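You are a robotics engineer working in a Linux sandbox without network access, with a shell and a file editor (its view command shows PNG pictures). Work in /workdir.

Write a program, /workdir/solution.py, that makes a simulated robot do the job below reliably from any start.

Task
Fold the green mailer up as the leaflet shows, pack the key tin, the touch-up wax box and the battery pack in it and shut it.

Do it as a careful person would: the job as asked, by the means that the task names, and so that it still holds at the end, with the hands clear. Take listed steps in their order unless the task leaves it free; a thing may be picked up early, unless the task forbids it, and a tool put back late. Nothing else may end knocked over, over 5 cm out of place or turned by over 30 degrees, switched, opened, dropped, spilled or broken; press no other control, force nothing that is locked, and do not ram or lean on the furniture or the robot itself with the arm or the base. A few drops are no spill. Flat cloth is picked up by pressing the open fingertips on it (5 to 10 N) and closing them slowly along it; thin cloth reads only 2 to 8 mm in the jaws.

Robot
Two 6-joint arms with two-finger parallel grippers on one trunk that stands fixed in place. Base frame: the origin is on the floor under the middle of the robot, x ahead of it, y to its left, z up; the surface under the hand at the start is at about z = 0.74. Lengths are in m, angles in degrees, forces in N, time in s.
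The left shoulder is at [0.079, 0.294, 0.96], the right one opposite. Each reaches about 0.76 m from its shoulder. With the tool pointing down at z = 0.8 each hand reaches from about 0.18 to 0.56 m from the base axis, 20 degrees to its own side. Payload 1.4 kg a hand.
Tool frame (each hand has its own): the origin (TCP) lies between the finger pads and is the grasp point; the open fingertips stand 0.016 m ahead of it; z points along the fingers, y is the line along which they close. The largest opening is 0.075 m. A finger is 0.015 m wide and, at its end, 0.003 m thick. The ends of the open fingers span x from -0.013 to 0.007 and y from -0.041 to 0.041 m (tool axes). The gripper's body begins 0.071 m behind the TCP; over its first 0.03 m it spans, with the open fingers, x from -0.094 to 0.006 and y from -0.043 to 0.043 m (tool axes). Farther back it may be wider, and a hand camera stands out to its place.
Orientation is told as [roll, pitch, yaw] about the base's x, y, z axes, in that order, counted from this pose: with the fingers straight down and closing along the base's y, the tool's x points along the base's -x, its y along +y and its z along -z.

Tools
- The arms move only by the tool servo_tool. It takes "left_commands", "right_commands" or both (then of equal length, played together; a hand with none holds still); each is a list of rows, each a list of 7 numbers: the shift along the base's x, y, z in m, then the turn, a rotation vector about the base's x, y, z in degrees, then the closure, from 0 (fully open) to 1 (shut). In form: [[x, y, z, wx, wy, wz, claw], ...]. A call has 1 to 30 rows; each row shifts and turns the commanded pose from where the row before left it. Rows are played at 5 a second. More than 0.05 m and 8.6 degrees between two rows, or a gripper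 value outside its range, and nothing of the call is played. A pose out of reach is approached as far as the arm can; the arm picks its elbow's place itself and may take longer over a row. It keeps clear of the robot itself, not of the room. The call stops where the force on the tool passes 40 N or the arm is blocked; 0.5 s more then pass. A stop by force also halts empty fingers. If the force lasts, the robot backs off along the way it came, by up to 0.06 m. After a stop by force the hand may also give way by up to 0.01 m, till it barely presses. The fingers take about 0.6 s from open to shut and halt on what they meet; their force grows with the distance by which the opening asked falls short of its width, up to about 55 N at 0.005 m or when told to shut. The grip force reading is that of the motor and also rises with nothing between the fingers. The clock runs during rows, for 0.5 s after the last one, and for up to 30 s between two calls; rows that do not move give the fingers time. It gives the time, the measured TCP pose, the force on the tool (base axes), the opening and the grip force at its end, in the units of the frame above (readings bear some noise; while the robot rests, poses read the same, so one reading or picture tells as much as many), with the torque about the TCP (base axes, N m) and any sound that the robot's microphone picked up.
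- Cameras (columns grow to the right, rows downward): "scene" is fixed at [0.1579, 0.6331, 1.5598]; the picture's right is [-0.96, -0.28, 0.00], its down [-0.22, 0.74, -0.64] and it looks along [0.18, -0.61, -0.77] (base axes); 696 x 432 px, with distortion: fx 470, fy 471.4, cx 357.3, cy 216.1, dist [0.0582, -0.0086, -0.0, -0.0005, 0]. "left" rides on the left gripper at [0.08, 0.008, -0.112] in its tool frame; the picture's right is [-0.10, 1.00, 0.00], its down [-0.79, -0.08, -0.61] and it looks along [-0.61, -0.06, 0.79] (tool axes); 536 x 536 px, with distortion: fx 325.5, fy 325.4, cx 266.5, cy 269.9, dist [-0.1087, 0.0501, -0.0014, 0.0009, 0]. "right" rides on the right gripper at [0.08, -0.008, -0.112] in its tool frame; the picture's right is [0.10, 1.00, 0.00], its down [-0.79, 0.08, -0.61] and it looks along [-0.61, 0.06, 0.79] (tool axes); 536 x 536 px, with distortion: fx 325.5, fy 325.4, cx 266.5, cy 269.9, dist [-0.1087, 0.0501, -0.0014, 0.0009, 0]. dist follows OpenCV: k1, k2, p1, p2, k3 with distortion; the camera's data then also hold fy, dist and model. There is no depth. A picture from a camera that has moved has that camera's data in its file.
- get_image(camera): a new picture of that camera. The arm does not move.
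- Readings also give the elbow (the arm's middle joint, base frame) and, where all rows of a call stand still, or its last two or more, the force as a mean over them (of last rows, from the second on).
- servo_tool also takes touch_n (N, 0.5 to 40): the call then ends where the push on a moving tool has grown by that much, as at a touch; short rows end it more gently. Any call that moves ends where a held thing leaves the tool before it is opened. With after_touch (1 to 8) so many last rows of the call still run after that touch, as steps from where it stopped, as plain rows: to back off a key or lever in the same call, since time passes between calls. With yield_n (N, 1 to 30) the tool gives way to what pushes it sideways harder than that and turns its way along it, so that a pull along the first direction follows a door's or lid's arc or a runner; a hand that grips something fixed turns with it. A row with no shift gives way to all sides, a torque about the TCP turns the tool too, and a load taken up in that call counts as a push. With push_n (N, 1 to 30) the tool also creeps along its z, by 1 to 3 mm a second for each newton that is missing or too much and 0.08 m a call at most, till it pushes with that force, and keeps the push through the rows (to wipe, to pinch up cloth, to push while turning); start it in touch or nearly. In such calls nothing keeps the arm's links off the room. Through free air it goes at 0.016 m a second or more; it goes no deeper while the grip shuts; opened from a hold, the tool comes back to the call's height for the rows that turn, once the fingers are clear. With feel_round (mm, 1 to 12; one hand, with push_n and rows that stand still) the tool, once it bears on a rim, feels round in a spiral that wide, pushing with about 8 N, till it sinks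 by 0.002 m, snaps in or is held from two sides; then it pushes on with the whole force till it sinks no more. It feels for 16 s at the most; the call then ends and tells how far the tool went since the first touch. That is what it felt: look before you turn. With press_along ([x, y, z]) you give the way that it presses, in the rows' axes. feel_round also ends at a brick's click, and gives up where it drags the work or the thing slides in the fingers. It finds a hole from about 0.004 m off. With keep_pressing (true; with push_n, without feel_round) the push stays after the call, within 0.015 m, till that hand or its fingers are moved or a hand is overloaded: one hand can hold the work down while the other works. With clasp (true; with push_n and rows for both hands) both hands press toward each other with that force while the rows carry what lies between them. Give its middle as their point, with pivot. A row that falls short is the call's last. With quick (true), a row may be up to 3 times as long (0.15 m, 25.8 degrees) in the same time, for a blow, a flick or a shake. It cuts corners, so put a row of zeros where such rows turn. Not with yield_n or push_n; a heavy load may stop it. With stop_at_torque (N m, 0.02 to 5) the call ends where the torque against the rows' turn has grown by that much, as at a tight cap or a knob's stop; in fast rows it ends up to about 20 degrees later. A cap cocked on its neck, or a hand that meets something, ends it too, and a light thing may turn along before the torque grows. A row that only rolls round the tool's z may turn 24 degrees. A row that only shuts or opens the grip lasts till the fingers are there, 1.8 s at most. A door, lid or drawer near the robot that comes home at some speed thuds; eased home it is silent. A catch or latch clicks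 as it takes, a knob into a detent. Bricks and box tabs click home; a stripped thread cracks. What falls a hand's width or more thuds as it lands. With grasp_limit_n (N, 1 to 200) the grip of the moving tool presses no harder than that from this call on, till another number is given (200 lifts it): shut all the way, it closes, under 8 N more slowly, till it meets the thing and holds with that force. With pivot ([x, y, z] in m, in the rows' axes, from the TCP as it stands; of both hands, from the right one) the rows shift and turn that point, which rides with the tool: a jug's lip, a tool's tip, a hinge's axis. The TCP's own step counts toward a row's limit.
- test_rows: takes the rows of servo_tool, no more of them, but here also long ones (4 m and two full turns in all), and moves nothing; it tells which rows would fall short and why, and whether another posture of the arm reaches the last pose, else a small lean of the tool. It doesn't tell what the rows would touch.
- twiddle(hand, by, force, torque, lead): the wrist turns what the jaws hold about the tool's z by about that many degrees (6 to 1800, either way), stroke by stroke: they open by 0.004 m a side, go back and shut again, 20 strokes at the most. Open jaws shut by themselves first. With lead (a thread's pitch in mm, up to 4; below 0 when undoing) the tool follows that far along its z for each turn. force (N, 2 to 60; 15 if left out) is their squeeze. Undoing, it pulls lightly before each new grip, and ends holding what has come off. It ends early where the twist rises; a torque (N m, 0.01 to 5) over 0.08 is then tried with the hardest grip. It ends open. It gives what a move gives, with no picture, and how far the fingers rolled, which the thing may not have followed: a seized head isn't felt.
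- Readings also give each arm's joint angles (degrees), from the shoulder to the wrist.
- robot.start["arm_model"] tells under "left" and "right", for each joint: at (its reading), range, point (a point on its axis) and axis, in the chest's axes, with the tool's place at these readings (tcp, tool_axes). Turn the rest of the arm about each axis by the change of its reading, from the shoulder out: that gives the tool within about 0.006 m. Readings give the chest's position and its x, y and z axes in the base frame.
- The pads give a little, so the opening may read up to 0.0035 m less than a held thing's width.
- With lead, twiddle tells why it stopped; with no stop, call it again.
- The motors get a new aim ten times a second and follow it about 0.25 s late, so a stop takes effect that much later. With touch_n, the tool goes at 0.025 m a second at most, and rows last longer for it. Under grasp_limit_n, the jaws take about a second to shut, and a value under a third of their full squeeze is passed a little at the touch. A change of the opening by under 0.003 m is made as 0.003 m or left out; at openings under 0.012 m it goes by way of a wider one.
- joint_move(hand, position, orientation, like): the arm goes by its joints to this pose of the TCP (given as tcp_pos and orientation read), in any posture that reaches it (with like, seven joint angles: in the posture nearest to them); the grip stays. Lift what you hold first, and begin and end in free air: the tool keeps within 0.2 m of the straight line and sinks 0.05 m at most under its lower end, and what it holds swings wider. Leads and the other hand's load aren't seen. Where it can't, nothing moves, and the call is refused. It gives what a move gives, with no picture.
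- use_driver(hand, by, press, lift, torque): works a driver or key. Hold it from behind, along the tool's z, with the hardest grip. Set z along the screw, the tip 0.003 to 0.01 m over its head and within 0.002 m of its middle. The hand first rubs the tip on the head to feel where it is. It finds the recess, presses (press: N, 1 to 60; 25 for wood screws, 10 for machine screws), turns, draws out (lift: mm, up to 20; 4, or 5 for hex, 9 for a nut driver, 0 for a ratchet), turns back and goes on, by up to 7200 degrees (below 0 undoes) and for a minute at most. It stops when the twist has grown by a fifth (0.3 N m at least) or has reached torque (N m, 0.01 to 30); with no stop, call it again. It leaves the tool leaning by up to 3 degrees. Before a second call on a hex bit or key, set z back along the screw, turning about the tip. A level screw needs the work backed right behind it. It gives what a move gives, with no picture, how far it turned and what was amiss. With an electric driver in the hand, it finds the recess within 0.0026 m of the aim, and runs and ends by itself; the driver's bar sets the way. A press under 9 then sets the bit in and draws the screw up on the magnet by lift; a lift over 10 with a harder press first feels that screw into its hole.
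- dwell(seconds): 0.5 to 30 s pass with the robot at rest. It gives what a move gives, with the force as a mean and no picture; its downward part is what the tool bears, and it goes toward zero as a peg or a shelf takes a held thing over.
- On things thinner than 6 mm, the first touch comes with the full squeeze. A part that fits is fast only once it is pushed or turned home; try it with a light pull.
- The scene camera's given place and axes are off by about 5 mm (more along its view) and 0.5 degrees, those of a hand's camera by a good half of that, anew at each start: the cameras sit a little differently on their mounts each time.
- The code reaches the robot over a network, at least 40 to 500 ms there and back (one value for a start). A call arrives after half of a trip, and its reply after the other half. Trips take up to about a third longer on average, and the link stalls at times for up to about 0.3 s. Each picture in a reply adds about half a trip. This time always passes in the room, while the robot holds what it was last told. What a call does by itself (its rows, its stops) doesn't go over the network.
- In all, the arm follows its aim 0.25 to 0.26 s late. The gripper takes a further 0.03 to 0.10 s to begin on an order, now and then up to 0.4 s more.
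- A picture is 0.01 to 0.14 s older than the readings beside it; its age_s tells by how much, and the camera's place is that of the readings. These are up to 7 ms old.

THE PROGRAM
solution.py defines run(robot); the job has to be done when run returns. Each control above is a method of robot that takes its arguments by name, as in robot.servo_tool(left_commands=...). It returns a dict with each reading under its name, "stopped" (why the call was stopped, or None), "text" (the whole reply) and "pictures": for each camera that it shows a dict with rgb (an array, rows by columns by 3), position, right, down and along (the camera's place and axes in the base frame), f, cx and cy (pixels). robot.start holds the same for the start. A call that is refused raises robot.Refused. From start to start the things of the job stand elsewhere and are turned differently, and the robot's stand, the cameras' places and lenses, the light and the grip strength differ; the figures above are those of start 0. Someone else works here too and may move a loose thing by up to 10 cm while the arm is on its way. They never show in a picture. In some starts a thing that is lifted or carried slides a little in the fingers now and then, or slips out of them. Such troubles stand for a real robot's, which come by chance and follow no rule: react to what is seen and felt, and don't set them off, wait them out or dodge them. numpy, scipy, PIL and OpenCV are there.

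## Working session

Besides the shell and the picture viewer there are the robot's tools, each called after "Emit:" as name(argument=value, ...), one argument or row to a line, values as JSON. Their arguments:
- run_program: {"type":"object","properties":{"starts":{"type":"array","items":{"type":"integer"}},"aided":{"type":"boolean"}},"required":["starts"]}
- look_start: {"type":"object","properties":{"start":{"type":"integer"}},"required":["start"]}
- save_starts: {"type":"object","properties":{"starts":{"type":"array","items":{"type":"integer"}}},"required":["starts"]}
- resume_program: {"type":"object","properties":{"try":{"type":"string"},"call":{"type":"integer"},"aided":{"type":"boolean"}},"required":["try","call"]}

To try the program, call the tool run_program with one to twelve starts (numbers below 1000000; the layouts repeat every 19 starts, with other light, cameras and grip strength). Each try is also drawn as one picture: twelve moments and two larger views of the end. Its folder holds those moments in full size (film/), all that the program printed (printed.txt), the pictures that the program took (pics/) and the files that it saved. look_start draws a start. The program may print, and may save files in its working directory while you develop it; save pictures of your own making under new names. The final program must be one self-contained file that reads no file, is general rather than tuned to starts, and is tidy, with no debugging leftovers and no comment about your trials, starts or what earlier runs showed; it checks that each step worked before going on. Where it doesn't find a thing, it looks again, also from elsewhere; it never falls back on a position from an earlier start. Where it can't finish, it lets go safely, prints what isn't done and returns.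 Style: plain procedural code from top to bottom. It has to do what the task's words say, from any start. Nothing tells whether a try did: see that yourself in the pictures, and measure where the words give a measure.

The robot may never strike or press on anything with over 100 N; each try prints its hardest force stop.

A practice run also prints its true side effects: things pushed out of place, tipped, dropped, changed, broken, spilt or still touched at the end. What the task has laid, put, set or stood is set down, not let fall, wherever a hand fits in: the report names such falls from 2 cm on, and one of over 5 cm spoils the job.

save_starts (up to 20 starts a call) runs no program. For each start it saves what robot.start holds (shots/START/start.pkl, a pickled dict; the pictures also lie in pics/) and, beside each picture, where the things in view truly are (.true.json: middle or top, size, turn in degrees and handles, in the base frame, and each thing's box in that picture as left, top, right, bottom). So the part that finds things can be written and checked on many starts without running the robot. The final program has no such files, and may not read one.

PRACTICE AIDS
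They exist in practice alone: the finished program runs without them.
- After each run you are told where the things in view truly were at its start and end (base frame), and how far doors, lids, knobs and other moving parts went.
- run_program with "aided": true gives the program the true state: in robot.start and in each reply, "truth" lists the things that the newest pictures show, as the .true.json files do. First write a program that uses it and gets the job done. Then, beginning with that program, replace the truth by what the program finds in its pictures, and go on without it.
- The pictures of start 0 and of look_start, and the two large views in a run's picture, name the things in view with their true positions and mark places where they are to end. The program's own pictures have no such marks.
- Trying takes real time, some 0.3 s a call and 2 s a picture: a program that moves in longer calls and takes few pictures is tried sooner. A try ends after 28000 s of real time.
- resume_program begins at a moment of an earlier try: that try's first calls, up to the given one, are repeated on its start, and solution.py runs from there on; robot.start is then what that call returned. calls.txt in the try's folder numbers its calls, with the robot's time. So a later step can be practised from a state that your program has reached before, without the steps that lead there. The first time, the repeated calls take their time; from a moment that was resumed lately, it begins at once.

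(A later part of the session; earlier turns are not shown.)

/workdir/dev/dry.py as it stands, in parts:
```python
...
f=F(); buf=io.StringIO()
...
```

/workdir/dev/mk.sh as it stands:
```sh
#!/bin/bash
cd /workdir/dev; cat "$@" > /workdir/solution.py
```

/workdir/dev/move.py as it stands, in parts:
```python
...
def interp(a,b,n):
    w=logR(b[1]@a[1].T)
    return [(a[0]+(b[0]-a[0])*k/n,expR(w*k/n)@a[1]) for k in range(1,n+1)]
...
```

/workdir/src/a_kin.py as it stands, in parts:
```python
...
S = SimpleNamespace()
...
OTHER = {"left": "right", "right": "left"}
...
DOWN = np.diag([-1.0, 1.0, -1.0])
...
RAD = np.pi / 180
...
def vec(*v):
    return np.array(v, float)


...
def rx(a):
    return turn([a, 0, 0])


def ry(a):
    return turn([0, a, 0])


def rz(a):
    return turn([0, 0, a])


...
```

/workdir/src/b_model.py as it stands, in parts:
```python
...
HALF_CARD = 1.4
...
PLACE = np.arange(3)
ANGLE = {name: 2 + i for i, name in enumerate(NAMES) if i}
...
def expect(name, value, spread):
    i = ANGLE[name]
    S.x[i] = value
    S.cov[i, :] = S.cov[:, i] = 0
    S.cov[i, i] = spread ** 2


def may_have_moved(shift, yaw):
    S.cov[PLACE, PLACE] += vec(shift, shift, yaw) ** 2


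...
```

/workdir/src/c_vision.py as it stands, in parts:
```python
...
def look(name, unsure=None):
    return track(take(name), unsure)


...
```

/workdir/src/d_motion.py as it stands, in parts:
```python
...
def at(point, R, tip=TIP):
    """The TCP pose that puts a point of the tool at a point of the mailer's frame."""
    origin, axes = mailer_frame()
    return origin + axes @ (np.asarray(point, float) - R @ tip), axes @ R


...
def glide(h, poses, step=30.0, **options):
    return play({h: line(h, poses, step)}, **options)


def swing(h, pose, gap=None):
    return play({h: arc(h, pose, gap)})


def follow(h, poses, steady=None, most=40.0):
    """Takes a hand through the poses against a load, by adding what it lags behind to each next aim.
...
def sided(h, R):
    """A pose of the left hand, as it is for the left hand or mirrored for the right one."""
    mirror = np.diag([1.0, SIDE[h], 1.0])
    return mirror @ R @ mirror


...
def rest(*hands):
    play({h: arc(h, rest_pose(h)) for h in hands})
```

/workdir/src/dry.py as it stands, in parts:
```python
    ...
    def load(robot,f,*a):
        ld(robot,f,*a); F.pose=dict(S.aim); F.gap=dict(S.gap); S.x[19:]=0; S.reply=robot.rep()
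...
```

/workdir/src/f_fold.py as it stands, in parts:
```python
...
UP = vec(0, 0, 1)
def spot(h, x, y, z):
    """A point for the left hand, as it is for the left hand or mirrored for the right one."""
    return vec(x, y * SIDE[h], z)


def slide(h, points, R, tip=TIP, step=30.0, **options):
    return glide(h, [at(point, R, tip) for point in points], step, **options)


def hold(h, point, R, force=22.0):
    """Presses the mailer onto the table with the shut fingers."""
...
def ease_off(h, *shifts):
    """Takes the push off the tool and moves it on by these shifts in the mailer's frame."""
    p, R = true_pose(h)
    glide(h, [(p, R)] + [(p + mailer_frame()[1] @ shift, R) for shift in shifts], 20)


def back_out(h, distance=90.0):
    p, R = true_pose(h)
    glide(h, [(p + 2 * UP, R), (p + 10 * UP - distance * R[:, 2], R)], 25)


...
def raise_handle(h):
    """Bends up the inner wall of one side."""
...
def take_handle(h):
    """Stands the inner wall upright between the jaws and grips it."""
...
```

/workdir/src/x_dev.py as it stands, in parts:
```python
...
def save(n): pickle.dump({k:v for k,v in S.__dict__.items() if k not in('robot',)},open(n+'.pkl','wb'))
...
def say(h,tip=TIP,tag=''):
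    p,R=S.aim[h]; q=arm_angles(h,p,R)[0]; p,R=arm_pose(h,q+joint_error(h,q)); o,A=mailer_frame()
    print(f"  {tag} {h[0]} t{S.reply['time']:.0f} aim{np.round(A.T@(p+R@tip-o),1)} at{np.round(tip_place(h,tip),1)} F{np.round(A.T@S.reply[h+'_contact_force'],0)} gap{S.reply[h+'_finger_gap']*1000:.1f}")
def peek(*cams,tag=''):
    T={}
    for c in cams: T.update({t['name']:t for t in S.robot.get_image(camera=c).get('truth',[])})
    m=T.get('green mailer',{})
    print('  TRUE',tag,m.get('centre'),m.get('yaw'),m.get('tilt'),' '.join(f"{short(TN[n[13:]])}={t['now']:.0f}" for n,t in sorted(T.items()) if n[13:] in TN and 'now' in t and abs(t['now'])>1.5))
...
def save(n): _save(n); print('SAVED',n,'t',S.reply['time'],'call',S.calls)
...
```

```bash
cd /workdir/src; cat d_motion.py e_find.py
```

```text
# ---------------------------------------------------------------- moving

def begin(robot):
    S.robot, S.reply = robot, robot.start
    S.aim = {h: read_pose(robot.start, h) for h in HANDS}
    S.gap = {h: OPENING for h in HANDS}
    begin_estimate()


def pad(sign, gap):
    """The end of one finger's pad, in the tool's frame."""
    return vec(0, sign * gap / 2, 16)


def at(point, R, tip=TIP):
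    """The TCP pose that puts a point of the tool at a point of the mailer's frame."""
    origin, axes = mailer_frame()
    return origin + axes @ (np.asarray(point, float) - R @ tip), axes @ R


def true_pose(h):
    q = arm_angles(h, *read_pose(S.reply, h))[0]
    return arm_pose(h, q + joint_error(h, q))


def tip_place(h, tip=TIP):
    """Where a point of the tool is, in the mailer's frame."""
    p, R = true_pose(h)
    origin, axes = mailer_frame()
    return axes.T @ (p + R @ tip - origin)


def aim_for(h, pose):
    q = arm_angles(h, *pose)[0]
    q, spare = arm_angles(h, *arm_pose(h, q - joint_error(h, q)))
    if spare < 0.5 or arm_angles(h, *pose)[1] < -3:
        raise Trouble("a place is out of the %s hand's reach" % h)
    return arm_pose(h, q)


def ease(h, pose, gap=OPENING):
    """How far a pose is from the end of the arm's range, and from the plate on the robot's chest."""
    q, spare = arm_angles(h, *pose)
    points = np.vstack(arm_parts(h, q, gap)[:5])
    plate = np.hypot(np.maximum(points[:, 0] - 165, 0), np.maximum(np.abs(points[:, 2] - 822) - 23, 0)).min()
    return min(spare, plate - 22)


def leaned(h, pose, tip=TIP):
    """The pose with the tool leaning about its tip, as far as the arm needs to reach there with ease."""
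    p, R = pose
    point = p + R @ tip
    axis = unit(np.cross(point - [60, 300 * SIDE[h], 0], [0, 0, 1]))
    for lean in range(0, 70, 3):
        tilted = turn(axis * lean) @ R
        if arm_angles(h, point - tilted @ tip, tilted)[1] > 9:
            return point - tilted @ tip, tilted
    return pose


def line(h, poses, step=30.0, swivel=8.0):
    """Rows along straight lines through the poses. A pose may carry the jaws' gap as a third item."""
    rows, (p0, R0), gap0 = [], S.aim[h], S.gap[h]
    for pose in poses:
        (p1, R1), gap1 = aim_for(h, pose[:2]), pose[2] if len(pose) > 2 else gap0
        w = turn_of(R1 @ R0.T)
        count = int(max(np.linalg.norm(p1 - p0) / step, np.linalg.norm(w) / swivel)) + 1
        rows += [(p0 + (p1 - p0) * k, turn(w * k) @ R0, gap0 + (gap1 - gap0) * k) for k in np.arange(1, count + 1) / count]
        p0, R0, gap0 = p1, R1, gap1
    return rows


def arc(h, pose, gap=None):
    """Rows along which all joints turn evenly to the pose."""
    q0, q1 = arm_angles(h, *S.aim[h])[0], arm_angles(h, *aim_for(h, pose))[0]
    fine = [arm_pose(h, q0 + (q1 - q0) * k / 8) for k in range(9)]
    count = int(8 * max(max(np.linalg.norm(a[0] - b[0]) / 40, np.linalg.norm(turn_of(a[1] @ b[1].T)) / 8)
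                        for a, b in zip(fine, fine[1:]))) + 1
    return [(*arm_pose(h, q0 + (q1 - q0) * k / count), S.gap[h] if gap is None else gap) for k in range(1, count + 1)]


def play(paths, **options):
    """Plays rows for one hand or both. Tells whether all of them were played."""
    count = max(len(rows) for rows in paths.values())
    for first in range(0, count, 30):
        commands = {}
        for h, rows in paths.items():
            commands[h + "_commands"] = []
            for k in range(first, min(count, first + 30)):
                (p0, R0), (p1, R1, gap) = S.aim[h], rows[min(k, len(rows) - 1)]
                row = [*(p1 - p0) / 1000, *turn_of(R1 @ R0.T), np.clip(1 - gap / OPENING, 0, 1)]
                commands[h + "_commands"].append([float(value) for value in row])
                S.aim[h], S.gap[h] = (p1, R1), gap
        S.reply = S.robot.servo_tool(**commands, **options)
        if S.reply["stopped"] or any("out of reach" in key for key in S.reply):
            for h in paths:
                S.aim[h] = read_pose(S.reply, h)
            return False
    return True


def glide(h, poses, step=30.0, **options):
    return play({h: line(h, poses, step)}, **options)


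def swing(h, pose, gap=None):
    return play({h: arc(h, pose, gap)})


def follow(h, poses, steady=None, most=40.0):
    """Takes a hand through the poses against a load, by adding what it lags behind to each next aim.
    The steady hand keeps its place in the same way."""
    goals = {steady: true_pose(steady)} if steady else {}
    for goals[h] in poses:
        paths = {}
        for hand, (p, R, *gap) in goals.items():
            lag = S.aim[hand][0] - read_pose(S.reply, hand)[0]
            paths[hand] = line(hand, [(p + lag * min(1, most / (np.linalg.norm(lag) + 1e-6)), R, *gap)], 9)
        if not play(paths):
            return False
    return True


def set_gap(h, gap, **options):
    return play({h: [(*S.aim[h], gap)]}, **options)


def sided(h, R):
    """A pose of the left hand, as it is for the left hand or mirrored for the right one."""
    mirror = np.diag([1.0, SIDE[h], 1.0])
    return mirror @ R @ mirror


def rest_pose(h):
    return vec(310, 370 * SIDE[h], 950), sided(h, rz(-20) @ DOWN)


def rest(*hands):
    play({h: arc(h, rest_pose(h)) for h in hands})


# ---------------------------------------------------------------- finding the mailer and the hands

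MAP_X, MAP_Y = np.arange(-100, 950, 4.0), np.arange(-650, 650, 4.0)


def table_map(shot, image, height=3.0):
    """A picture as seen from straight above, with the mask of what it covers."""
    camera = camera_of(shot, S.x)
    grid = np.stack([*np.meshgrid(MAP_X, MAP_Y, indexing="ij"), np.full((len(MAP_X), len(MAP_Y)), TABLE + height)], -1)
    rays = grid - camera[0]
    pixels = project(shot, camera, grid)
    ahead = rays @ camera[1][:, 2] > 0.6 * np.linalg.norm(rays, axis=-1)
    return sample(image, pixels), sample(clear_view(shot), pixels) * ahead


def match_blank(shots):
    """The place of the flat blank that agrees best with the green in these pictures, and the share that agrees."""
    maps = [table_map(shot, shot.green) for shot in shots]
    cover = sum(seen for _, seen in maps)
    evidence = (sum((2 * green - 1) * seen for green, seen in maps) / np.maximum(cover, 1)).astype(np.float32)
    best = (-1, None)
    for yaw in np.arange(-180, 180, 3.0):
        shape = np.zeros((161, 161), np.uint8)
        for outline in OUTLINES:
            cv2.fillConvexPoly(shape, np.rint((outline @ rz(yaw)[:2, :2].T / 4 + 80)[:, ::-1]).astype(np.int32), 1)
        kernel = 1.5 * shape.astype(np.float32) - 0.5 * cv2.dilate(shape, np.ones((11, 11), np.uint8))
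        score = cv2.filter2D(evidence, -1, kernel, borderType=cv2.BORDER_CONSTANT) / np.abs(kernel).sum()
        i, j = np.unravel_index(score.argmax(), score.shape)
        if score[i, j] > best[0]:
            best = score[i, j], vec(MAP_X[i], MAP_Y[j], yaw)
    return best[1], best[0]


def side_view(h, x):
    return vec(x, 230 * SIDE[h], 930), sided(h, rz(-80) @ rx(0) @ DOWN)


def find_blank():
    rest(*HANDS)
    shots = [take("scene")]
    place, share = match_blank(shots)
    for h in HANDS:
        if share < 0.65:
            swing(h, side_view(h, 380))
            shots.append(take(h))
            rest(h)
            place, share = match_blank(shots)
    if share < 0.4:
        raise Trouble("the flat mailer was not found")
    S.x[PLACE] = place
    track(shots[0])


def find_fingertips(shot):
    """Corrects the camera's place on its mount from where the open fingertips show against the green card."""
    h = shot.name
    p, R = arm_pose(h, shot.q[h] + joint_error(h, shot.q[h]))
    camera, rows, misses = camera_of(shot, S.x), [], []
    for s in (1, -1):
        tip = p + R @ [6, s * (shot.gap[h] / 2 + 2), 16]
        pixel = project(shot, camera, tip)
        along = unit(pixel - project(shot, camera, tip - R @ [0, 5 * s * 0.3, 5]))
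        a, b = np.meshgrid(np.arange(-26, 18, 0.25), np.arange(-22, 22, 0.25), indexing="ij")
        window = pixel + a[..., None] * along + b[..., None] * vec(along[1], -along[0])
        excess = sample(shot.excess, window)
        card = np.median(excess[-20:])
        labels = ndimage.label(excess < (card + np.percentile(excess[:40], 10)) / 2)[0]
        finger = labels == np.argmax(np.bincount(labels[0], minlength=2)[1:]) + 1
        if np.median(sample(shot.green, window)[-20:]) < 0.8 or not finger.any() or a[finger].max() > 16:
            return False
        seen = window[finger & (a > a[finger].max() - 2)].mean(0)
        slopes = np.stack([project(shot, camera, tip + 0.1 * e) - pixel for e in np.eye(3)], -1) * 10
        J = np.zeros((2, len(S.x)))
        J[:, MOUNT[h]] = -np.hstack([slopes, np.cross(tip, slopes)]) @ camera[2][MOUNT[h]].T
        rows.append(J)
        misses.append(seen - pixel)
    correct(np.vstack(rows), np.concatenate(misses), 0.7)
    return True


def learn_arm(h):
    """Looks at the flat blank from several postures, which shows the errors of the arm's readings."""
    s = SIDE[h]
    middle = vec(np.clip(S.x[0], 300, 390), S.x[1], TABLE)
    for shift, R in (((20, 80, 170), rz(-30) @ ry(-5)), ((0, 80, 120), rz(-80) @ ry(-5)),
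                     ((30, 60, 130), rz(-50) @ ry(5) @ rx(-20)), ((10, 60, 100), rz(-50) @ ry(-20) @ rx(15)),
                     ((40, 30, 100), rz(10))):
        swing(h, leaned(h, (middle + vec(*shift) * [1, s, 1], sided(h, R @ DOWN))), OPENING)
        look(h)
    for x in (0, 15, 30):
        swing(h, leaned(h, (vec(np.clip(S.x[0], 285, 420) + x, S.x[1], TABLE + 60), sided(h, rz(-20) @ ry(-8) @ DOWN))))
        shot = take(h)
        found = find_fingertips(shot)
        track(shot)
        if found:
            break
    rest(h)
```

```bash
cd /workdir/src; cat f_fold.py x_dev.py e5.py mk.sh dry.py dry_hooks.py; cat ../dev/ov.py
```

```text
# ---------------------------------------------------------------- folding

CARD = 2 * HALF_CARD
UP = vec(0, 0, 1)


def spot(h, x, y, z):
    """A point for the left hand, as it is for the left hand or mirrored for the right one."""
    return vec(x, y * SIDE[h], z)


def slide(h, points, R, tip=TIP, step=30.0, **options):
    return glide(h, [at(point, R, tip) for point in points], step, **options)


def hold(h, point, R, force=22.0):
    """Presses the mailer onto the table with the shut fingers."""
    R = mailer_frame()[1].T @ leaned(h, at(point, R))[1]
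    swing(h, at(point + 70 * UP, R), 0)
    slide(h, [point + 14 * UP], R)
    asked = CARD - 0.25 * force
    for _ in range(4):
        slide(h, [point + asked * UP], R, step=5)
        push, depth = S.reply[h + "_contact_force"][2], tip_place(h)[2] - asked
        say(h)
        if (push > force - 3 and depth > 0.25 * force) or depth > 0.8 * force:
            return
        asked -= np.clip((force - push) / 2.2, 2, 7)
    if depth < 5:
        raise Trouble("the %s hand found nothing to press on" % h)


def ease_off(h, *shifts):
    """Takes the push off the tool and moves it on by these shifts in the mailer's frame."""
    p, R = true_pose(h)
    glide(h, [(p, R)] + [(p + mailer_frame()[1] @ shift, R) for shift in shifts], 20)


def back_out(h, distance=90.0):
    p, R = true_pose(h)
    glide(h, [(p + 2 * UP, R), (p + 10 * UP - distance * R[:, 2], R)], 25)


def pry(h, edge, out, length, R, finger, top, preload=25.0, gap=44.0):
    """Presses one pad against the edge of a flat panel and carries the edge up by friction, which leaves the
    panel standing open a little."""
    tip = pad(finger, gap)
    swing(h, at(edge + 8 * out + 60 * UP, R, tip), gap)
    slide(h, [edge + 8 * out + 14 * UP], R, tip)
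    may_have_moved(1.5, 0.5)
    look(h)
    slide(h, [edge + 5 * out + 5 * UP, edge + 5 * out - 4 * UP], R, tip, 5)
    say(h, tip)
    path = [edge + out * (5 - (preload + 5) * k / 6) + UP * (k / 2 - 4) for k in range(1, 7)]
    path += [edge - out * preload + UP * z for z in np.arange(-0.3, 3.5, 0.7)]
    path += [edge + out * (length * (np.cos(a * RAD) - 1) - preload) + UP * length * np.sin(a * RAD)
             for a in np.linspace(6, top, 13)]
    slide(h, path, R, tip)
    say(h, tip); peek(h)
    ease_off(h, 0.6 * length * out - 0.1 * length * UP, 0.6 * length * out + 30 * UP)
    may_have_moved(5, 2)


def side_poses(h):
    """Tool axes for the hand that pries the side wall on its side, and for the other hand, which holds the blank."""
    return sided(h, rx(-8) @ DOWN), sided(h, ry(-12) @ rx(45) @ DOWN)


def raise_handle(h):
    """Bends up the inner wall of one side."""
    R, holding = side_poses(h)
    hold(OTHER[h], spot(h, 0, 118, 0), holding)
    pry(h, spot(h, 0, 229.6, 0), spot(h, 0, 1, 0), 65, R, SIDE[h], 65)
    expect(h + " inner", 0, 4)
    look(h, {h + " top": (-3, 50)})


def take_handle(h):
    """Stands the inner wall upright between the jaws and grips it."""
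    R, outer = sided(h, rx(-25) @ DOWN), pad(SIDE[h], OPENING)
    end = on_panel(h + " inner", spot(h, 0, 229.6, 0))
    start = spot(h, 0, abs(end[1]) + 12, 0)
    swing(h, at(start + 80 * UP, R, outer), OPENING)
    slide(h, [start + 8 * UP], R, outer)
    glide(h, [(*at(spot(h, 0, y, z), R, pad(SIDE[h], gap)), gap) for y, z, gap in ((202, 9, 50), (178, 15, 10))], 8)
    set_gap(h, 0, grasp_limit_n=25)
    expect(h + " top", 20, 12)
    expect(h + " inner", 45, 12)


def move_by_handle(h, goal):
    """Slides the mailer to the goal by the gripped wall and lets go of it."""
    p, R = true_pose(h)
    origin, axes = mailer_frame()
    start, poses = S.x[PLACE].copy(), []
    for k in np.linspace(0.1, 1, 10):
        S.x[PLACE] = start + (goal - start) * k
        poses.append(at(axes.T @ (p - origin), axes.T @ R, np.zeros(3)))
    glide(h, poses, 12)


def drop_handle(h):
    p, R = true_pose(h)
    out = R[:, 1] * SIDE[h]
    glide(h, [(p + out * (gap - 3) / 2, R, gap) for gap in (15, 30, 45, 60, 75)] + [(p + 36 * out + 75 * UP, R)])
    may_have_moved(10, 3)
    expect(h + " top", 12, 6)
    look(h, {h + " inner": (0, 60)})


def raise_wing(h):
    hold(OTHER[h], spot(h, 190, -40, 0), sided(h, ry(-20) @ rx(20) @ DOWN))
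    pry(h, spot(h, 191, 141.1, 0), spot(h, 0, 1, 0), 54, sided(h, rx(-10) @ DOWN), SIDE[h], 46)
    look(h, {h + " wing": (-3, 50)})
    back_out(OTHER[h])


def behind_back(h, angle, radius, y, away=0.0):
    """A point behind the back wall and the lid, when they stand at this angle."""
    c, s = np.cos(angle * RAD), np.sin(angle * RAD)
    return spot(h, 59 + radius * c + away * s, y, HALF_CARD + radius * s - away * c)


def lift_lid(h):
    """Takes the wing by its faces and lifts the lid, so that it stays clear of the table."""
    R = sided(h, rx(-54) @ DOWN)
    swing(h, at(spot(h, 188, 162, 70), R, pad(SIDE[h], 36)), 36)
    slide(h, [spot(h, 188, 162, 14)], R, pad(SIDE[h], 36))
    may_have_moved(1.5, 0.5)
    look(h)
    grip = spot(h, 188, 107.4, 16)
    glide(h, [(*at(spot(h, 188, y, 5), R, pad(SIDE[h], gap)), gap) for y, gap in ((156, 36), (118, 32))]
          + [(*at(grip, R), 10)], 8)
    set_gap(h, 0, grasp_limit_n=30)
    say(h); peek(h)
    hinge = vec(59, 0, HALF_CARD)
    turned = {a: at(hinge + ry(-a) @ (grip - hinge), ry(-a) @ R) for a in range(6, 61, 6)}
    glide(h, list(turned.values()))
    say(h); peek(h, 'scene')
    glide(h, [turned[a] for a in (48, 36, 24)])
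    set_gap(h, 30)
    back_out(h, 60)
    may_have_moved(4, 2)
    expect("lid", 2, 4)
    expect(h + " wing", 20, 8)
    look(h, {"back": (0, 50)})


def sweep_back(h, most, steady=None):
    """Gets a finger behind the lid and pushes the back wall over to this angle."""
    def pose(a, y):
        pitch, roll = np.interp(a, (45, 85), (-12 if steady else 0, 0)), np.interp(a, (85, 140), (54, 15))
        return at(behind_back(h, a, 102, y, 4), sided(h, ry(pitch) @ rx(-roll) @ DOWN))

    start = max(angle("back") - 16, 6)
    p, R = pose(start, 165)
    swing(h, (p + 35 * UP, R), 0)
    glide(h, [pose(start, 165), pose(start, 100), pose(start + 4, 76)], 15)
    say(h); peek(h)
    angles = np.linspace(start + 16, most, int((most - start) / 14))
    for a in angles:
        follow(h, [pose(a, np.interp(a, (85, 125), (72, 20)))], steady)
        say(h); peek('scene')
    back = 0.62 * most - 28
    rows = {h: line(h, [pose(a, np.interp(a, (85, 125), (72, 20))) for a in np.linspace(most - 10, back, 7)]
                    + [pose(back, 175)], 18)}
    if steady:
        rows[steady] = line(steady, [true_pose(steady)], 3)
    play(rows)
    may_have_moved(5, 2)
    expect("lid", 2, 5)
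    expect(h + " wing", 25, 8)
    look(h, {"back": (0, 110)})


def raise_lid(h):
    hold(OTHER[h], spot(h, -35, -20, 0), sided(OTHER[h], ry(-9) @ rx(-15) @ rz(-90) @ DOWN))
    lift_lid(h)
    sweep_back(h, 98)
    back_out(OTHER[h])


# ---------------------------------------------------------------- development only
import pickle, os
np.set_printoptions(precision=2,suppress=True,linewidth=190)
TN={'front wall':'front','back wall':'back','lid':'lid','tuck flap':'flap'}
for a in HANDS:
    for k,v in {'front ear':'front ear','back ear':'back ear','outer wall':'outer','wall top':'top','inner wall':'inner','lid wing':'wing'}.items(): TN[a+' '+k]=a+' '+v
def short(n): return n if ' ' not in n else n[0].upper()+''.join(w[0] for w in n.split()[1:]) if 'ear' in n else n[0].upper()+n.split()[1][:3]
def overlay(shot,scale=1):
    im=(255*(np.clip(shot.rgb,0,255)/255)**.75*(.6+.4*shot.clear[...,None])).astype(np.uint8)
    im=cv2.resize(im,None,fx=scale,fy=scale)
    px,ac,pan,J=visible_edges(shot,S.x,np.ones(len(NAMES),bool))
    if len(px):
        ok=edge_profile(shot,px,ac,1)[0].max(1)>.45
        for p,o in zip(px,ok): cv2.circle(im,tuple(np.rint((p+.5)*scale-.5).astype(int)),1,(255,255,0) if o else (255,0,0),-1)
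    return im if shot.name=='scene' else im[::-1,::-1][int(100*scale):]
def save(n): pickle.dump({k:v for k,v in S.__dict__.items() if k not in('robot',)},open(n+'.pkl','wb'))
def load(robot,f):
    S.__dict__.update(pickle.load(open('/workdir/runs/'+f+'.pkl','rb'))); S.robot=robot; S.reply=robot.start
    if 'gap' not in S.__dict__: S.gap={h:75*(1-S.grip[h]) for h in HANDS}
DEV=SimpleNamespace(n=0,truth={},quiet=False,pics=True)
_make,_track,_play=make_shot,track,play
def make_shot(reply,name):
    DEV.truth={t['name']:t for t in reply.get('truth',[])}; DEV.reply=reply
    return _make(reply,name)
def track(shot,unsure=None):
    x0=S.x.copy(); c0=S.cov.copy(); h=shot.name
    tip=lambda: tip_place(h) if h in HANDS else S.x[:3].copy()
    a=tip(); f,s=_track(shot,unsure); DEV.n+=1
    T={TN[n[13:]]:t['now'] for n,t in DEV.truth.items() if n[13:] in TN and 'now' in t}; m=DEV.truth.get('green mailer')
    txt=' '.join(f"{short(n)}={angle(n):.0f}"+(f"/{T[n]:.0f}" if n in T and abs(T[n]-angle(n))>1.5 else '') for n in NAMES[1:] if n in T and (abs(T[n]-x0[ANGLE[n]])>2.5 or abs(angle(n)-x0[ANGLE[n]])>2.5 or n in(unsure or{})) or n not in T and n in (unsure or {}))
    if not DEV.quiet: print(f" #{DEV.n} {h[0]} t{S.reply['time']:.0f} {sum(f.values()):.0f}/{sum(s.values()):.0f} d{np.round(tip()-a,1)} box{np.round(S.x[:3],0)}"+(f" T[{m['centre'][0]*1000:.0f} {m['centre'][1]*1000:.0f} {m['yaw']+90:.0f}]"+(f" tilt{m['tilt']}" if m['tilt'] else '') if m else ''),txt)
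    if DEV.pics:
        cv2.imwrite(f'o{DEV.n:03d}.jpg',overlay(shot)[...,::-1])
        pickle.dump((x0,c0,dict(S.seen_at),{k:v for k,v in S.reply.items() if k!='pictures'},shot.lens,h,unsure,DEV.truth),open(f'o{DEV.n:03d}.pkl','wb'))
    return f,s
def play(paths,**o):
    ok=_play(paths,**o); r=S.reply
    extra={k:v for k,v in r.items() if k not in S.robot.start and k not in('truth',) and 'allow a turn' not in k}
    if not ok or extra: print(' !!',r['time'],r['stopped'],str(extra)[:260])
    return ok
def say(h,tip=TIP,tag=''):
    p,R=S.aim[h]; q=arm_angles(h,p,R)[0]; p,R=arm_pose(h,q+joint_error(h,q)); o,A=mailer_frame()
    print(f"  {tag} {h[0]} t{S.reply['time']:.0f} aim{np.round(A.T@(p+R@tip-o),1)} at{np.round(tip_place(h,tip),1)} F{np.round(A.T@S.reply[h+'_contact_force'],0)} gap{S.reply[h+'_finger_gap']*1000:.1f}")
def peek(*cams,tag=''):
    T={}
    for c in cams: T.update({t['name']:t for t in S.robot.get_image(camera=c).get('truth',[])})
    m=T.get('green mailer',{})
    print('  TRUE',tag,m.get('centre'),m.get('yaw'),m.get('tilt'),' '.join(f"{short(TN[n[13:]])}={t['now']:.0f}" for n,t in sorted(T.items()) if n[13:] in TN and 'now' in t and abs(t['now'])>1.5))
_save=save
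def save(n): _save(n); print('SAVED',n,'t',S.reply['time'],'call',S.calls)
class Counted:
    def __init__(s,r): s.r=r; s.start=r.start; s.Refused=r.Refused
    def __getattr__(s,k):
        def f(**a): S.calls+=1; return getattr(s.r,k)(**a)
        return f
_begin,_load=begin,load
def begin(robot): _begin(robot); S.robot=Counted(robot); S.calls=0
def load(robot,f,calls=None):
    _load(robot,f); S.robot=Counted(robot)
    if calls: S.calls=calls
def run(robot):
    load(robot,'026_start3/b',68)
    h='right'; o='left'
    raise_lid(o); rest(o); save('c')
    look('scene')
    take_handle(h); say(h); peek(h)
    move_by_handle(h,vec(390,0,0))
    may_have_moved(4,2); look('scene'); save('c2')
    sweep_back(o,158,h); rest(o); drop_handle(h); rest(h); look('scene'); save('d')
#!/bin/bash
# mk.sh experiment.py : development build;  mk.sh : final build
cd /workdir/src
if [ -n "$1" ]; then cat [a-w]_*.py x_dev.py "$@" > /workdir/solution.py; else cat [a-w]_*.py z_run.py > /workdir/solution.py; fi
"""kinematic dry run of solution.py with clearance log.  dry.py START [-c] [-v]"""
import sys,pickle,json,os,runpy,io,contextlib,traceback,numpy as np
from scipy.spatial import cKDTree,ConvexHull
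from scipy.spatial.transform import Rotation
def main(n,coll,verbose):
    os.makedirs('/tmp/dry',exist_ok=True); os.chdir('/tmp/dry')
    g=runpy.run_path('/workdir/solution.py')['run'].__globals__; S=g['S']; H=g['HANDS']; g['DEV'].pics=False; g['DEV'].dry=True
    st=pickle.load(open(f'/workdir/shots/{n}/start.pkl','rb')); T={}
    for c in ['scene','left','right']:
        for t in json.load(open(f'/workdir/shots/{n}/pics/000_{c}.true.json'))['things']: T[t['name']]=t
    g['DEV'].T=T; m=T['green mailer']; log={}
    def bx(x,y,z,d=9):
        G=np.stack(np.meshgrid(*[np.linspace(a,b,max(2,int(abs(b-a)/d)+1)) for a,b in (x,y,z)],indexing='ij'),-1)
        k=np.ones(G.shape[:3],bool); k[1:-1,1:-1,1:-1]=False; return G[k]
    def local(h,gap):
        out={}
        for s,nm in((1,'f+'),(-1,'f-')):
            P=[]
            for z in np.r_[np.arange(16,-20,-3.),np.arange(-20,-72,-5.)]:
                x0=np.interp(-z,[-16,40,66],[-6,-50,-94]); t=np.interp(-z,[-16,0,45,66],[2.5,6,22,22])
                for x in np.linspace(x0,6,max(3,int((6-x0)/7))): P+=[(x,s*gap/2,z),(x,s*(gap/2+t*np.interp(x,[-94,-20],[.5,1])),z)]
            out[nm]=np.array(P)
        a=np.radians(np.arange(0,360,20)); s=g['SIDE'][h]
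        out['body']=np.vstack([bx((-94,6),(-45,45),(-101,-71))]+[np.c_[-44+31*np.cos(a),31*np.sin(a),a*0+z] for z in range(-105,-200,-12)])
        out['cam']=np.vstack([bx((76,102),(-13+8*s,13+8*s),(-134,-108)),bx((-14,80),(-6,6),(-130,-118))])
        return out
    cache={}
    def cloud(h,p,R,gap):
        k=(h,round(gap/2)); cache.setdefault(k,None)
        if cache[k] is None: cache[k]=local(h,2*k[1])
        C={a:b@R.T+p for a,b in cache[k].items()}; q=g['arm_angles'](h,p,R)[0]; _,_,P,ax=g['arm_chain'](h,q); w=p-R@[44,0,166.3]; tb=g['tube']
        C['wrist']=np.vstack([tb(w-30*ax[4],w+90*ax[4],30),tb(w,P[3],34)]); C['fore']=np.vstack([tb(P[3],(P[2]+P[3])/2,38),tb(P[2],(P[2]+P[3])/2,40)]); return C
    def pd(P,V):
        E=np.roll(V,-1,0)-V; d=P[:,None,:2]-V
        t=np.clip((d*E).sum(-1)/(E*E).sum(-1),0,1); e=np.linalg.norm(d-t[...,None]*E,axis=-1).min(1)
        z=np.abs(P[:,2])-1.4
        return np.where(g['inside'](P[:,:2],V),z,np.hypot(e,np.maximum(z,0)))
    def where():
        fs=[f for f in traceback.extract_stack() if f.filename.endswith('solution.py') and f.name not in('f','play','_play','glide','swing','set_gap','run','<dictcomp>','slide','hop')] or [f for f in traceback.extract_stack() if f.name=='run']
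        return '>'.join(f.name for f in fs[:-1][-1:])+'>'+fs[-1].name+':'+str(fs[-1].lineno)
    class F:
        start=dict(st,truth=list(T.values())); t=0; calls=0; Refused=KeyboardInterrupt
        pose={h:g['read_pose'](st,h) for h in H}; gap={h:75. for h in H}
        def rep(s):
            r={k:v for k,v in st.items() if k!='pictures'}; r['time']=round(s.t,1); s.calls+=1; r['stopped']=None
            for h in H:
                p,R=s.pose[h]; low=min((p+R@[x,y*s.gap[h]/2,16])[2] for x in(-6,6) for y in(-1,1))
                r[h+'_tcp_pos']=list((p+[0,0,max(0,741.5-low)])/1000); r[h+'_orientation']=list(Rotation.from_matrix(R@g['DOWN']).as_euler('xyz',degrees=True)); r[h+'_finger_gap']=s.gap[h]/1000
            return r
        def servo_tool(s,**k):
            rows={h:np.array(k[h+'_commands']) for h in H if h+'_commands' in k}; tag=where(); L=log.setdefault(tag,{})
            for i in range(len(next(iter(rows.values())))):
                s.t+=.2
                for h,a in rows.items():
                    assert len(a)<=30 and np.linalg.norm(a[i,:3])<.05 and np.linalg.norm(a[i,3:6])<8.6
                    p,R=s.pose[h]; s.pose[h]=p+a[i,:3]*1000,g['turn'](a[i,3:6])@R; s.gap[h]=75*(1-a[i,6])
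                    sp=g['arm_angles'](h,*s.pose[h])[1]
                    if sp<4: L[h[0]+' range']=min(L.get(h[0]+' range',99),sp)
                if not coll: continue
                C={h:cloud(h,*s.pose[h],s.gap[h]) for h in H}; Fr=g['panel_frames'](S.x)
                def put(k,d,lim):
                    if d<lim: L[k]=min(L.get(k,99),d)
                d,j=cKDTree(np.vstack(list(C['left'].values()))).query(np.vstack(list(C['right'].values())),distance_upper_bound=40); i2=d.argmin()
                if d[i2]<32:
                    nm=lambda h,i:np.repeat(list(C[h]),[len(v) for v in C[h].values()])[i]
                    put(f"l.{nm('left',j[i2])}~r.{nm('right',i2)}",d[i2],32)
                for h in rows:
                    for k2,P in C[h].items():
                        put(f'{h[0]}.{k2}/plate',np.hypot(np.maximum(P[:,0]-165,0),np.maximum(np.maximum(P[:,2]-845,800-P[:,2]),0)).min(),16)
                        if k2[0]!='f' or k2=='fore': put(f'{h[0]}.{k2}/table',P[:,2].min()-740,22)
                        if coll>1 or k2 not in('f+','f-'):
                            for nm,V in zip(g['NAMES'],g['OUTLINES']):
                                t,R=Fr[nm]; Q=(P-t)@R; Q=Q[np.abs(Q[:,2])<12]
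                                if len(Q): put(f'{h[0]}.{k2}/{g["short"](nm)}',pd(Q,V).min(),8 if k2 not in('f+','f-') else 3)
            s.t+=.7; return s.rep()
        def dwell(s,seconds): s.t+=seconds; return s.rep()
        def get_image(s,camera): return {'pictures':{camera:st['pictures'][camera]},'time':s.t}
    g['DEV'].quiet=True
    def track(shot,unsure=None): return {k:50 for k in g['NAMES']},{k:55 for k in g['NAMES']}
    g['track']=track; g['match_blank']=lambda s:(np.array([m['centre'][0]*1000,m['centre'][1]*1000,m['yaw']+90]),1); g['find_fingertips']=lambda s:True; g['peek']=lambda *a,**k:None
    ld=g['load']
    def load(robot,f,*a):
        ld(robot,f,*a); F.pose=dict(S.aim); F.gap=dict(S.gap); S.x[19:]=0; S.reply=robot.rep()
    g['load']=load
    if os.path.exists('/workdir/src/dry_hooks.py'): exec(open('/workdir/src/dry_hooks.py').read(),g)
    f=F(); buf=io.StringIO()
    try:
        with contextlib.redirect_stdout(buf): g['run'](f)
        print(n,'dry ok',round(f.t),f.calls)
    except Exception as e:
        tb=traceback.extract_tb(e.__traceback__); print(n,repr(e),[(x.name,x.lineno) for x in tb if x.filename.endswith('solution.py')],tb[-1].line[:100])
    if verbose: print(buf.getvalue())
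    else: print(''.join(l+'\n' for l in buf.getvalue().splitlines() if 'ot done' in l),end='')
    for tag,L in log.items():
        if L: print('  ',tag,' '.join(f'{k}:{v:.0f}' for k,v in L.items()))
a=sys.argv[1:]
for n in (range(19) if a[0]=='all' else map(int,a[0].split(','))): main(n,2 if '-f' in a else '-c' in a,'-v' in a)
def _after(fn,f):
    old=globals()[fn]
    def new(*a,**k):
        r=old(*a,**k); f(*a); return r
    globals()[fn]=new
def _set(**k):
    for n,v in k.items(): S.x[ANGLE[n.replace('_',' ')]]=v
_after('raise_handle',lambda h:_set(**{h+'_top':20}))
_after('raise_wing',lambda h:_set(**{h+'_wing':18}))
_after('lift_lid',lambda h:_set(back=22))
_after('sweep_back',lambda h,m,*a:_set(back=.62*(m-20)))
import sys,cv2,numpy as np,glob
run=glob.glob(f'/workdir/runs/{sys.argv[1]}*')[0]; ims=[]
H=int(sys.argv[3]) if len(sys.argv)>3 else 400
for k in sys.argv[2].split(','):
    if k[0]=='p':
        f=sorted(glob.glob(f'{run}/pics/*{int(k[1:]):03d}_*.png'))[0]; im=cv2.imread(f); im=(255*(im/255)**.75).astype(np.uint8)
        if 'scene' not in f: im=im[::-1,::-1][100:].copy()
    elif k[0]=='f': im=cv2.imread(sorted(glob.glob(f'{run}/film/*'))[int(k[1:])])
    else: im=cv2.imread(f'{run}/o{int(k):03d}.jpg')
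    im=cv2.resize(im,(int(im.shape[1]*H/im.shape[0]),H),interpolation=cv2.INTER_AREA); cv2.putText(im,k,(4,16),0,.55,(0,255,255),2); ims.append(im)
C=int(sys.argv[4]) if len(sys.argv)>4 else 3
rows=[np.hstack(ims[i:i+C]) for i in range(0,len(ims),C)]; W=max(r.shape[1] for r in rows)
cv2.imwrite('/workdir/v/a.png',np.vstack([np.pad(r,((0,0),(0,W-r.shape[1]),(0,0))) for r in rows]))
```

```bash
cd /workdir; cat runs/028_start3/printed.txt | cut -c1-200; python3 dev/ov.py 028 p153,p155,p157,f9 430 2
```

```text
   r t112 aim[-35.  -20.   -2.7] at[-36.  -21.1   4.7] F[-5. -6. 25.] gap0.0
 #1 l t115 68/105 d[ 1.3 -1.   2.1] box[302.   7.   3.] T[298 15 4] Rinn=37/44
 !! 120.6 None {'left_mean force': [-3.68, 0.51, 2.2], 'right_mean force': [-4.72, -3.45, 23.84]}
   l t121 aim[188.1 107.4  16.1] at[186.7 107.9  18.1] F[-3.  1.  2.] gap2.2
  TRUE  [0.298, 0.015, 0.741] -86.0 0 Lwin=35 Rinn=44
   l t124 aim[110.9 107.4 120.4] at[109.9 110.3 118.1] F[ 2. -1. -1.] gap2.2
  TRUE  [0.298, 0.015, 0.742] -86.0 0 back=56 Lwin=37 lid=4 Rinn=44
 !! 127.3 None {'left_mean force': [-1.8, 0.28, 0.75], 'right_mean force': [-4.7, -2.59, 23.6]}
 #2 l t129 90/142 d[ 0.8 -1.2  0.9] box[302.   7.   3.] T[298 15 4] back=22 Lwin=23/26 Rinn=37/44
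   l t134 aim[160.1  76.   15.2] at[157.6  78.1  13.2] F[ 0.  2. -2.] gap0.0
  TRUE  [0.298, 0.015, 0.741] -86.0 0 back=19 Lwin=47 Rinn=44 Rtop=4
   l t135 aim[157.5  69.9  37.9] at[156.3  71.9  33. ] F[ 2.  2. -3.] gap0.0
  TRUE  [0.299, 0.015, 0.741] -86.0 0 back=27 Lwin=55 Rtop=4
   l t137 aim[144.   70.2  64.6] at[143.5  73.6  59.8] F[ 6.  2. -4.] gap0.0
  TRUE  [0.3, 0.014, 0.741] -87.0 0 back=42 Lwin=49 Rtop=4
   l t139 aim[125.1  68.7  84.3] at[128.7  74.   77.7] F[ 5.  2. -6.] gap0.0
  TRUE  [0.301, 0.014, 0.742] -88.0 0 back=54 Lwin=42 lid=4 Rtop=4
   l t141 aim[ 98.6  66.8 100.6] at[103.6  73.7  92.2] F[ 7.  4. -5.] gap0.0
  TRUE  [0.302, 0.013, 0.742] -88.0 0 back=71 Lwin=28 lid=4 Rtop=4
   l t143 aim[ 71.7  65.3 110.1] at[ 77.2  69.4 103. ] F[ 6.  1. -4.] gap0.0
  TRUE  [0.303, 0.013, 0.741] -88.0 0 back=86 Lwin=28 lid=4 Rtop=4
   l t145 aim[ 44.   51.1 109.9] at[ 50.   51.4 108.9] F[ 5.  1. -2.] gap0.0
  TRUE  [0.303, 0.013, 0.741] -88.0 0 back=100 Lwin=28 lid=4 Rtop=4
 #3 l t148 148/218 d[-11.2   9.8   0.3] box[305.   4.   0.] T[303 13 2] back=43 Lwin=25/28 Rtop=12/4
SAVED c t 152.9 call 103
 #4 s t153 151/231 d[0.5 2.9 0.4] box[305.   7.   1.] T[303 13 2] Rtop=12/4 Rinn=37/44
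 !! 162.6 None {'left_mean force': [1.75, 0.31, -0.13], 'right_mean force': [0.31, -0.09, 0.08]}
   r t163 aim[  -0.  -173.5   17.1] at[   0.2 -173.    18.1] F[-0.  0. -0.] gap2.2
  TRUE  [0.301, 0.015, 0.742] -88.0 0 back=42 Rinn=58 Rtop=6
 #5 s t166 88/138 d[-2.9  2.8  0.4] box[387.   3.   0.] T[385 11 1] Rtop=19/6 Rinn=44/57
SAVED c2 t 165.6 call 111
   l t172 aim[148.3  76.   50.8] at[149.5  79.2  51. ] F[ 9.  2. -2.] gap0.0
  TRUE  [0.386, 0.01, 0.743] -89.0 1 back=41 Lwin=41 Rinn=57 Rtop=7
   l t173 aim[135.   68.8  68. ] at[135.4  70.7  65.6] F[ 8.  1. -2.] gap0.0
  TRUE  [0.385, 0.009, 0.747] -89.0 3 back=47 Lwin=46 Rfe=2 Rinn=58 Rout=3 Rtop=7
   l t175 aim[116.8  70.1  87.7] at[118.6  71.3  84.7] F[ 5. -0. -1.] gap0.0
  TRUE  [0.384, 0.008, 0.756] -89.0 6 back=55 Lwin=38 Rinn=60 Rout=2 Rtop=8
   l t177 aim[ 92.9  70.9 100.1] at[97.4 73.  95.7] F[ 6.  1. -3.] gap0.0
  TRUE  [0.381, 0.008, 0.758] -88.0 7 back=64 Lwin=30 Rinn=61 Rout=2 Rtop=8
   l t179 aim[ 65.6  68.4 107.3] at[ 67.8  70.8 104.2] F[ 0.  2. -2.] gap0.0
  TRUE  [0.373, 0.006, 0.761] -86.0 8 back=79 Lwin=27 Rbe=-2 Rinn=62 Rout=2 Rtop=8
   l t181 aim[ 42.4  49.3 105.5] at[ 47.7  51.7 104.7] F[ 9.  1. -2.] gap0.0
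  TRUE  [0.369, 0.003, 0.759] -85.0 7 back=89 Lwin=27 lid=2 Rbe=-3 Rinn=62 Rout=2 Rtop=8
   l t182 aim[14.8 30.8 96.5] at[20.7 29.8 96.1] F[ 6. -0. -2.] gap0.0
  TRUE  [0.363, 0.004, 0.742] -83.0 0 back=102 Lwin=27 lid=3 Rinn=59 Rtop=7
   l t184 aim[-8.  20.8 83.7] at[-2.8 19.7 84.1] F[-0.  2.  1.] gap0.0
  TRUE  [0.359, 0.006, 0.742] -81.0 0 back=116 Lwin=27 lid=3 Rinn=58 Rtop=7
   l t186 aim[-25.6  20.9  65. ] at[-20.4  23.9  67.3] F[2. 6. 6.] gap0.0
  TRUE  [0.357, 0.004, 0.742] -80.0 0 back=132 Lwin=27 lid=-9 Rinn=60 Rtop=7 flap=-4
   l t188 aim[-38.7  16.8  41.2] at[-35.5  20.1  48.1] F[ 4.  4. 13.] gap0.0
  TRUE  [0.355, 0.002, 0.741] -79.0 0 back=141 Lbe=-8 Lwin=27 lid=19 Rbe=-8 Rinn=60 Rtop=7
 #6 l t193 12/193 d[ 0.6 -3.5 -0.5] box[391.   3.   2.] T[356 2 11] back=18 lid=1/6 Rtop=18/7 Rinn=44/60
 #7 r t198 62/224 d[10.4  5.5  0.3] box[360.  -5.   9.] T[355 3 10] back=18/72 lid=1/6 Rtop=12/4 Rinn=37/44
 #8 s t201 117/217 d[-2.6  1.5  0.8] box[357.  -4.   9.] T[355 3 10] Rtop=11/4 Rinn=38/44
SAVED d t 200.7 call 139
```

View /workdir/v/a.png

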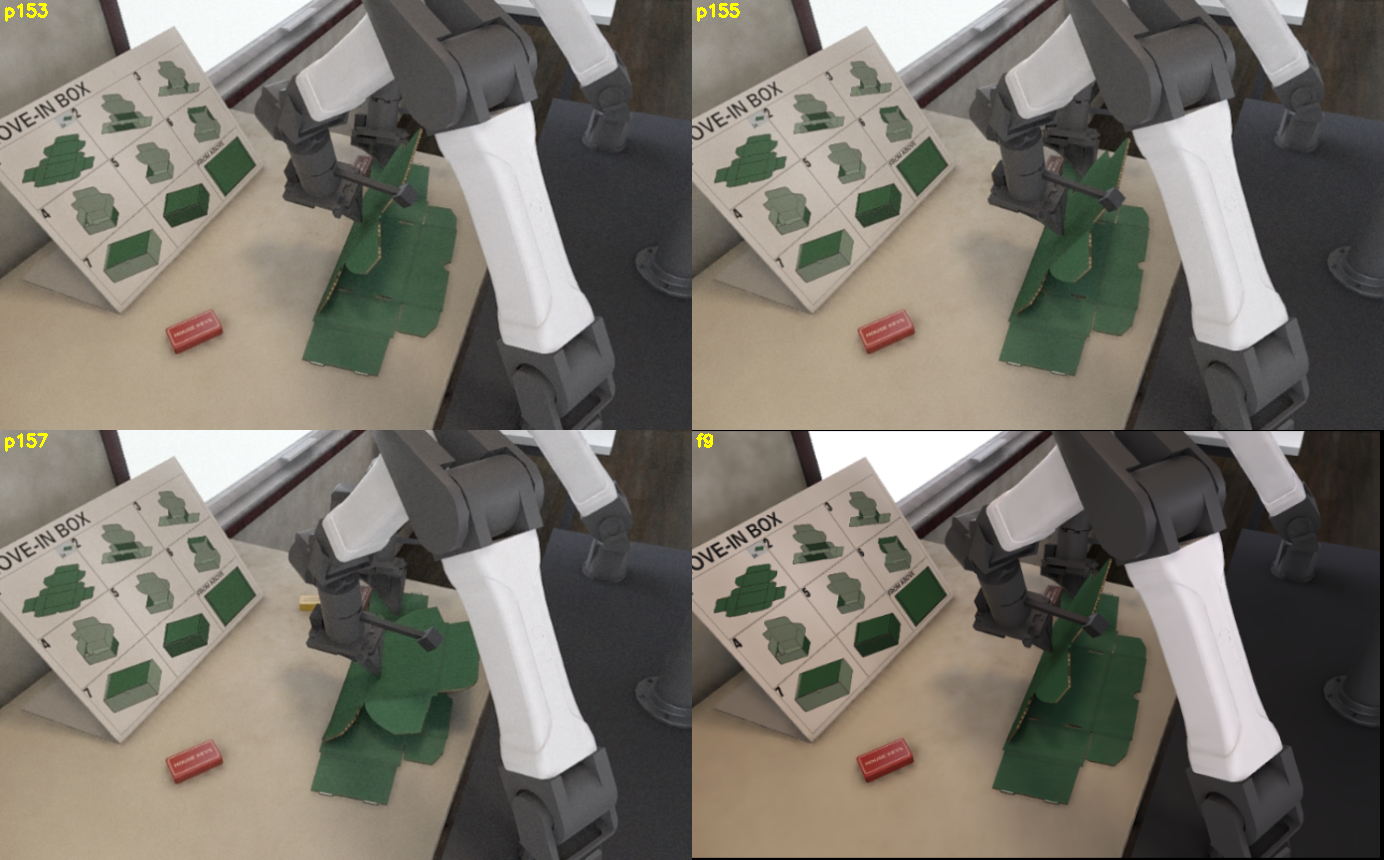

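View /workdir/start0/pics/000_scene.png

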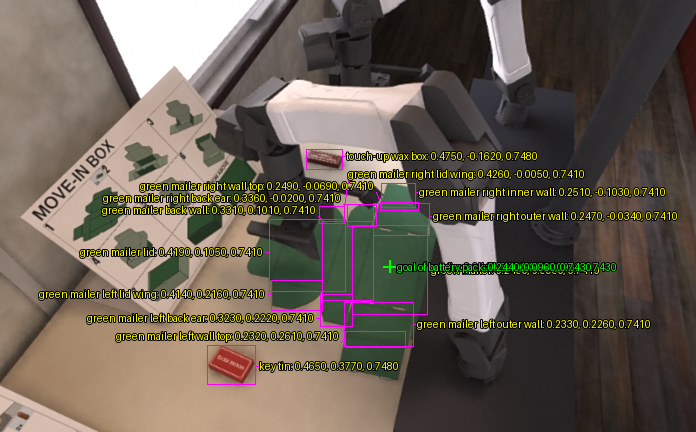

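```bash
cd /workdir/src; cp f_fold.py ../dev/f_fold_pinchlift.py; python3 - <<'E'
s=open('f_fold.py').read()
i=s.index('def move_by_handle')
s=s[:i]+'''def tilted(point, tilt, pivot=-122.0):
    """A point of the blank, when the blank is tilted up about a line across it."""
    return vec(pivot, 0, 0) + ry(-tilt) @ (point - vec(pivot, 0, 0))


def handle_pose(h, tilt, slope=65):
    """The hand's pose on the handle, for a tilt of the blank and a slope of the handle."""
    R = sided(h, rx(slope - 90) @ DOWN)
    return at(tilted(spot(h, 0, 166.5, 3) - 16 * R[:, 2], tilt), ry(-tilt) @ R)


def move_by_handle(h, goal, tilt):
    """Slides the mailer to the goal by the gripped wall and tilts its far end up on the way."""
    start, poses = S.x[PLACE].copy(), []
    for k in np.linspace(0.1, 1, 10):
        S.x[PLACE] = start + (goal - start) * k
        poses.append(handle_pose(h, tilt * k))
    glide(h, poses, 12)


def drop_handle(h, tilt):
    p, R = handle_pose(h, tilt, 45)
    glide(h, [(p, R), (p, R, 20), (p - 15 * R[:, 2], R, 40), (p - 80 * R[:, 2], R)], 12)
    expect(h + " top", 10, 5)
    expect(h + " inner", 36, 8)


def lid_pose(h, point, slope):
    """The pose in which the flat side of the shut fingers lies under the lid."""
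    spin = max(min(slope - 90, 0), -np.interp(point[2], (70, 115), (15, 65)))
    return at(point, sided(h, rz(5) @ rx(-np.interp(slope, (90, 135), (75, 54))) @ DOWN @ rz(spin)))


def polar(h, hinge, slope, radius, y):
    """A point at this slope and distance from a hinge across the blank."""
    return spot(h, hinge + radius * np.cos(slope * RAD), y, HALF_CARD + radius * np.sin(slope * RAD))


def across(h, back, aside):
    """Tool axes with the jaws closing along the mailer's x, leaning toward the robot and to the hand's side."""
    return sided(h, ry(-back) @ rx(-aside) @ rz(-90) @ DOWN)


def prop_lid(h, goal):
    """Brings the blank to the goal and leaves it tilted, with its lid on the other hand's fingers."""
    o = OTHER[h]
    take_handle(h)
    move_by_handle(h, goal, 26)
    say(h); peek(h)
    swing(o, lid_pose(o, polar(o, -122, 22, 300, 190), 25), 0)
    glide(o, [lid_pose(o, polar(o, -122, a, 300, y), 25) for a, y in ((19, 170), (19, 68), (24, 68))], 15)
    say(o); peek('scene')
    drop_handle(h, 26)
    peek('scene')


def crease_front(h):
    """Holds the front wall down while the other hand lifts all the rest."""
    o = OTHER[h]
    hold(h, spot(h, -92, 30, 0), across(h, 14, 12))
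    peek(h, 'scene')
    glide(o, [lid_pose(o, polar(o, -59, a, 235, 68), a + 10) for a in range(36, 85, 6)], 15)
    say(o); peek('scene')
    glide(o, [lid_pose(o, polar(o, -59, a, 235, 68), a + 10) for a in range(78, 29, -6)], 20)
    back_out(h, 80)
    peek('scene')


def fold_back(h, most):
    o = OTHER[h]
    hold(h, spot(h, -30, 50, 0), across(h, 20, 20))
    may_have_moved(10, 3)
    expect("lid", 8, 4)
    expect(o + " wing", 8, 6)
    look(h, {"back": (0, 80), "front": (0, 50)})
    look("scene")
    save('e')
    for a in np.linspace(66, 122, 5):
        follow(o, [lid_pose(o, polar(o, 59, a - 3, np.interp(a, (60, 90), (130, 112)), 66), a)])
        say(o); peek('scene')
    ease_off(h, spot(h, -25, 25, 25), spot(h, -70, 150, 70))
    rest(h)
    for a in np.linspace(130, most, 5):
        follow(o, [lid_pose(o, polar(o, 59, a - 1, np.interp(a, (122, 160), (112, 92)), 60), a)])
        say(o); peek('scene')
    glide(o, [lid_pose(o, polar(o, 59, a, 100, 60), a) for a in np.linspace(most - 10, 70, 8)]
          + [lid_pose(o, polar(o, 59, 70, 100, 190), 70)], 15)
    rest(o)
    may_have_moved(10, 3)
    expect("lid", 2, 4)
    expect(o + " wing", 5, 6)
    look("scene", {"back": (50, 110)})
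'''
s=s.replace('''    swing(h, at(point + 70 * UP, R), 0)
''','''    swing(h, at(point + 80 * UP, R), 0)
''').replace("slide(h, [point + 14 * UP], R)\n    asked","slide(h, [point + 14 * UP], R, step=12)\n    asked")
open('f_fold.py','w').write(s)
E
cat > dry_hooks.py <<'E'
def _after(fn,f):
    if fn not in globals(): return
    old=globals()[fn]
    def new(*a,**k):
        r=old(*a,**k); f(*a); return r
    globals()[fn]=new
def _set(**k):
    for n,v in k.items(): S.x[ANGLE[n.replace('_',' ')]]=v
_after('raise_handle',lambda h:_set(**{h+'_top':20}))
_after('fold_back',lambda h,m,*a:_set(back=85,front=34))
_after('fold_front',lambda *a:_set(front=85))
E
cat > e6.py <<'E'
def run(robot):
    load(robot,'020_start3/cal',31)
    h='right'; o='left'
    raise_handle(h); back_out(o); rest(o); save('b')
    prop_lid(h,vec(390,0,0)); save('c')
    crease_front(h); save('d')
    fold_back(h,157); save('f')
E
./mk.sh e6.py; python3 dry.py 3 -c
```

```text
3 dry ok 98 48
   raise_handle>hold:751 l.body/table:11
   raise_handle>pry:786 l.body~r.f+:31
   pry>ease_off:764 l.body~r.f+:31
```

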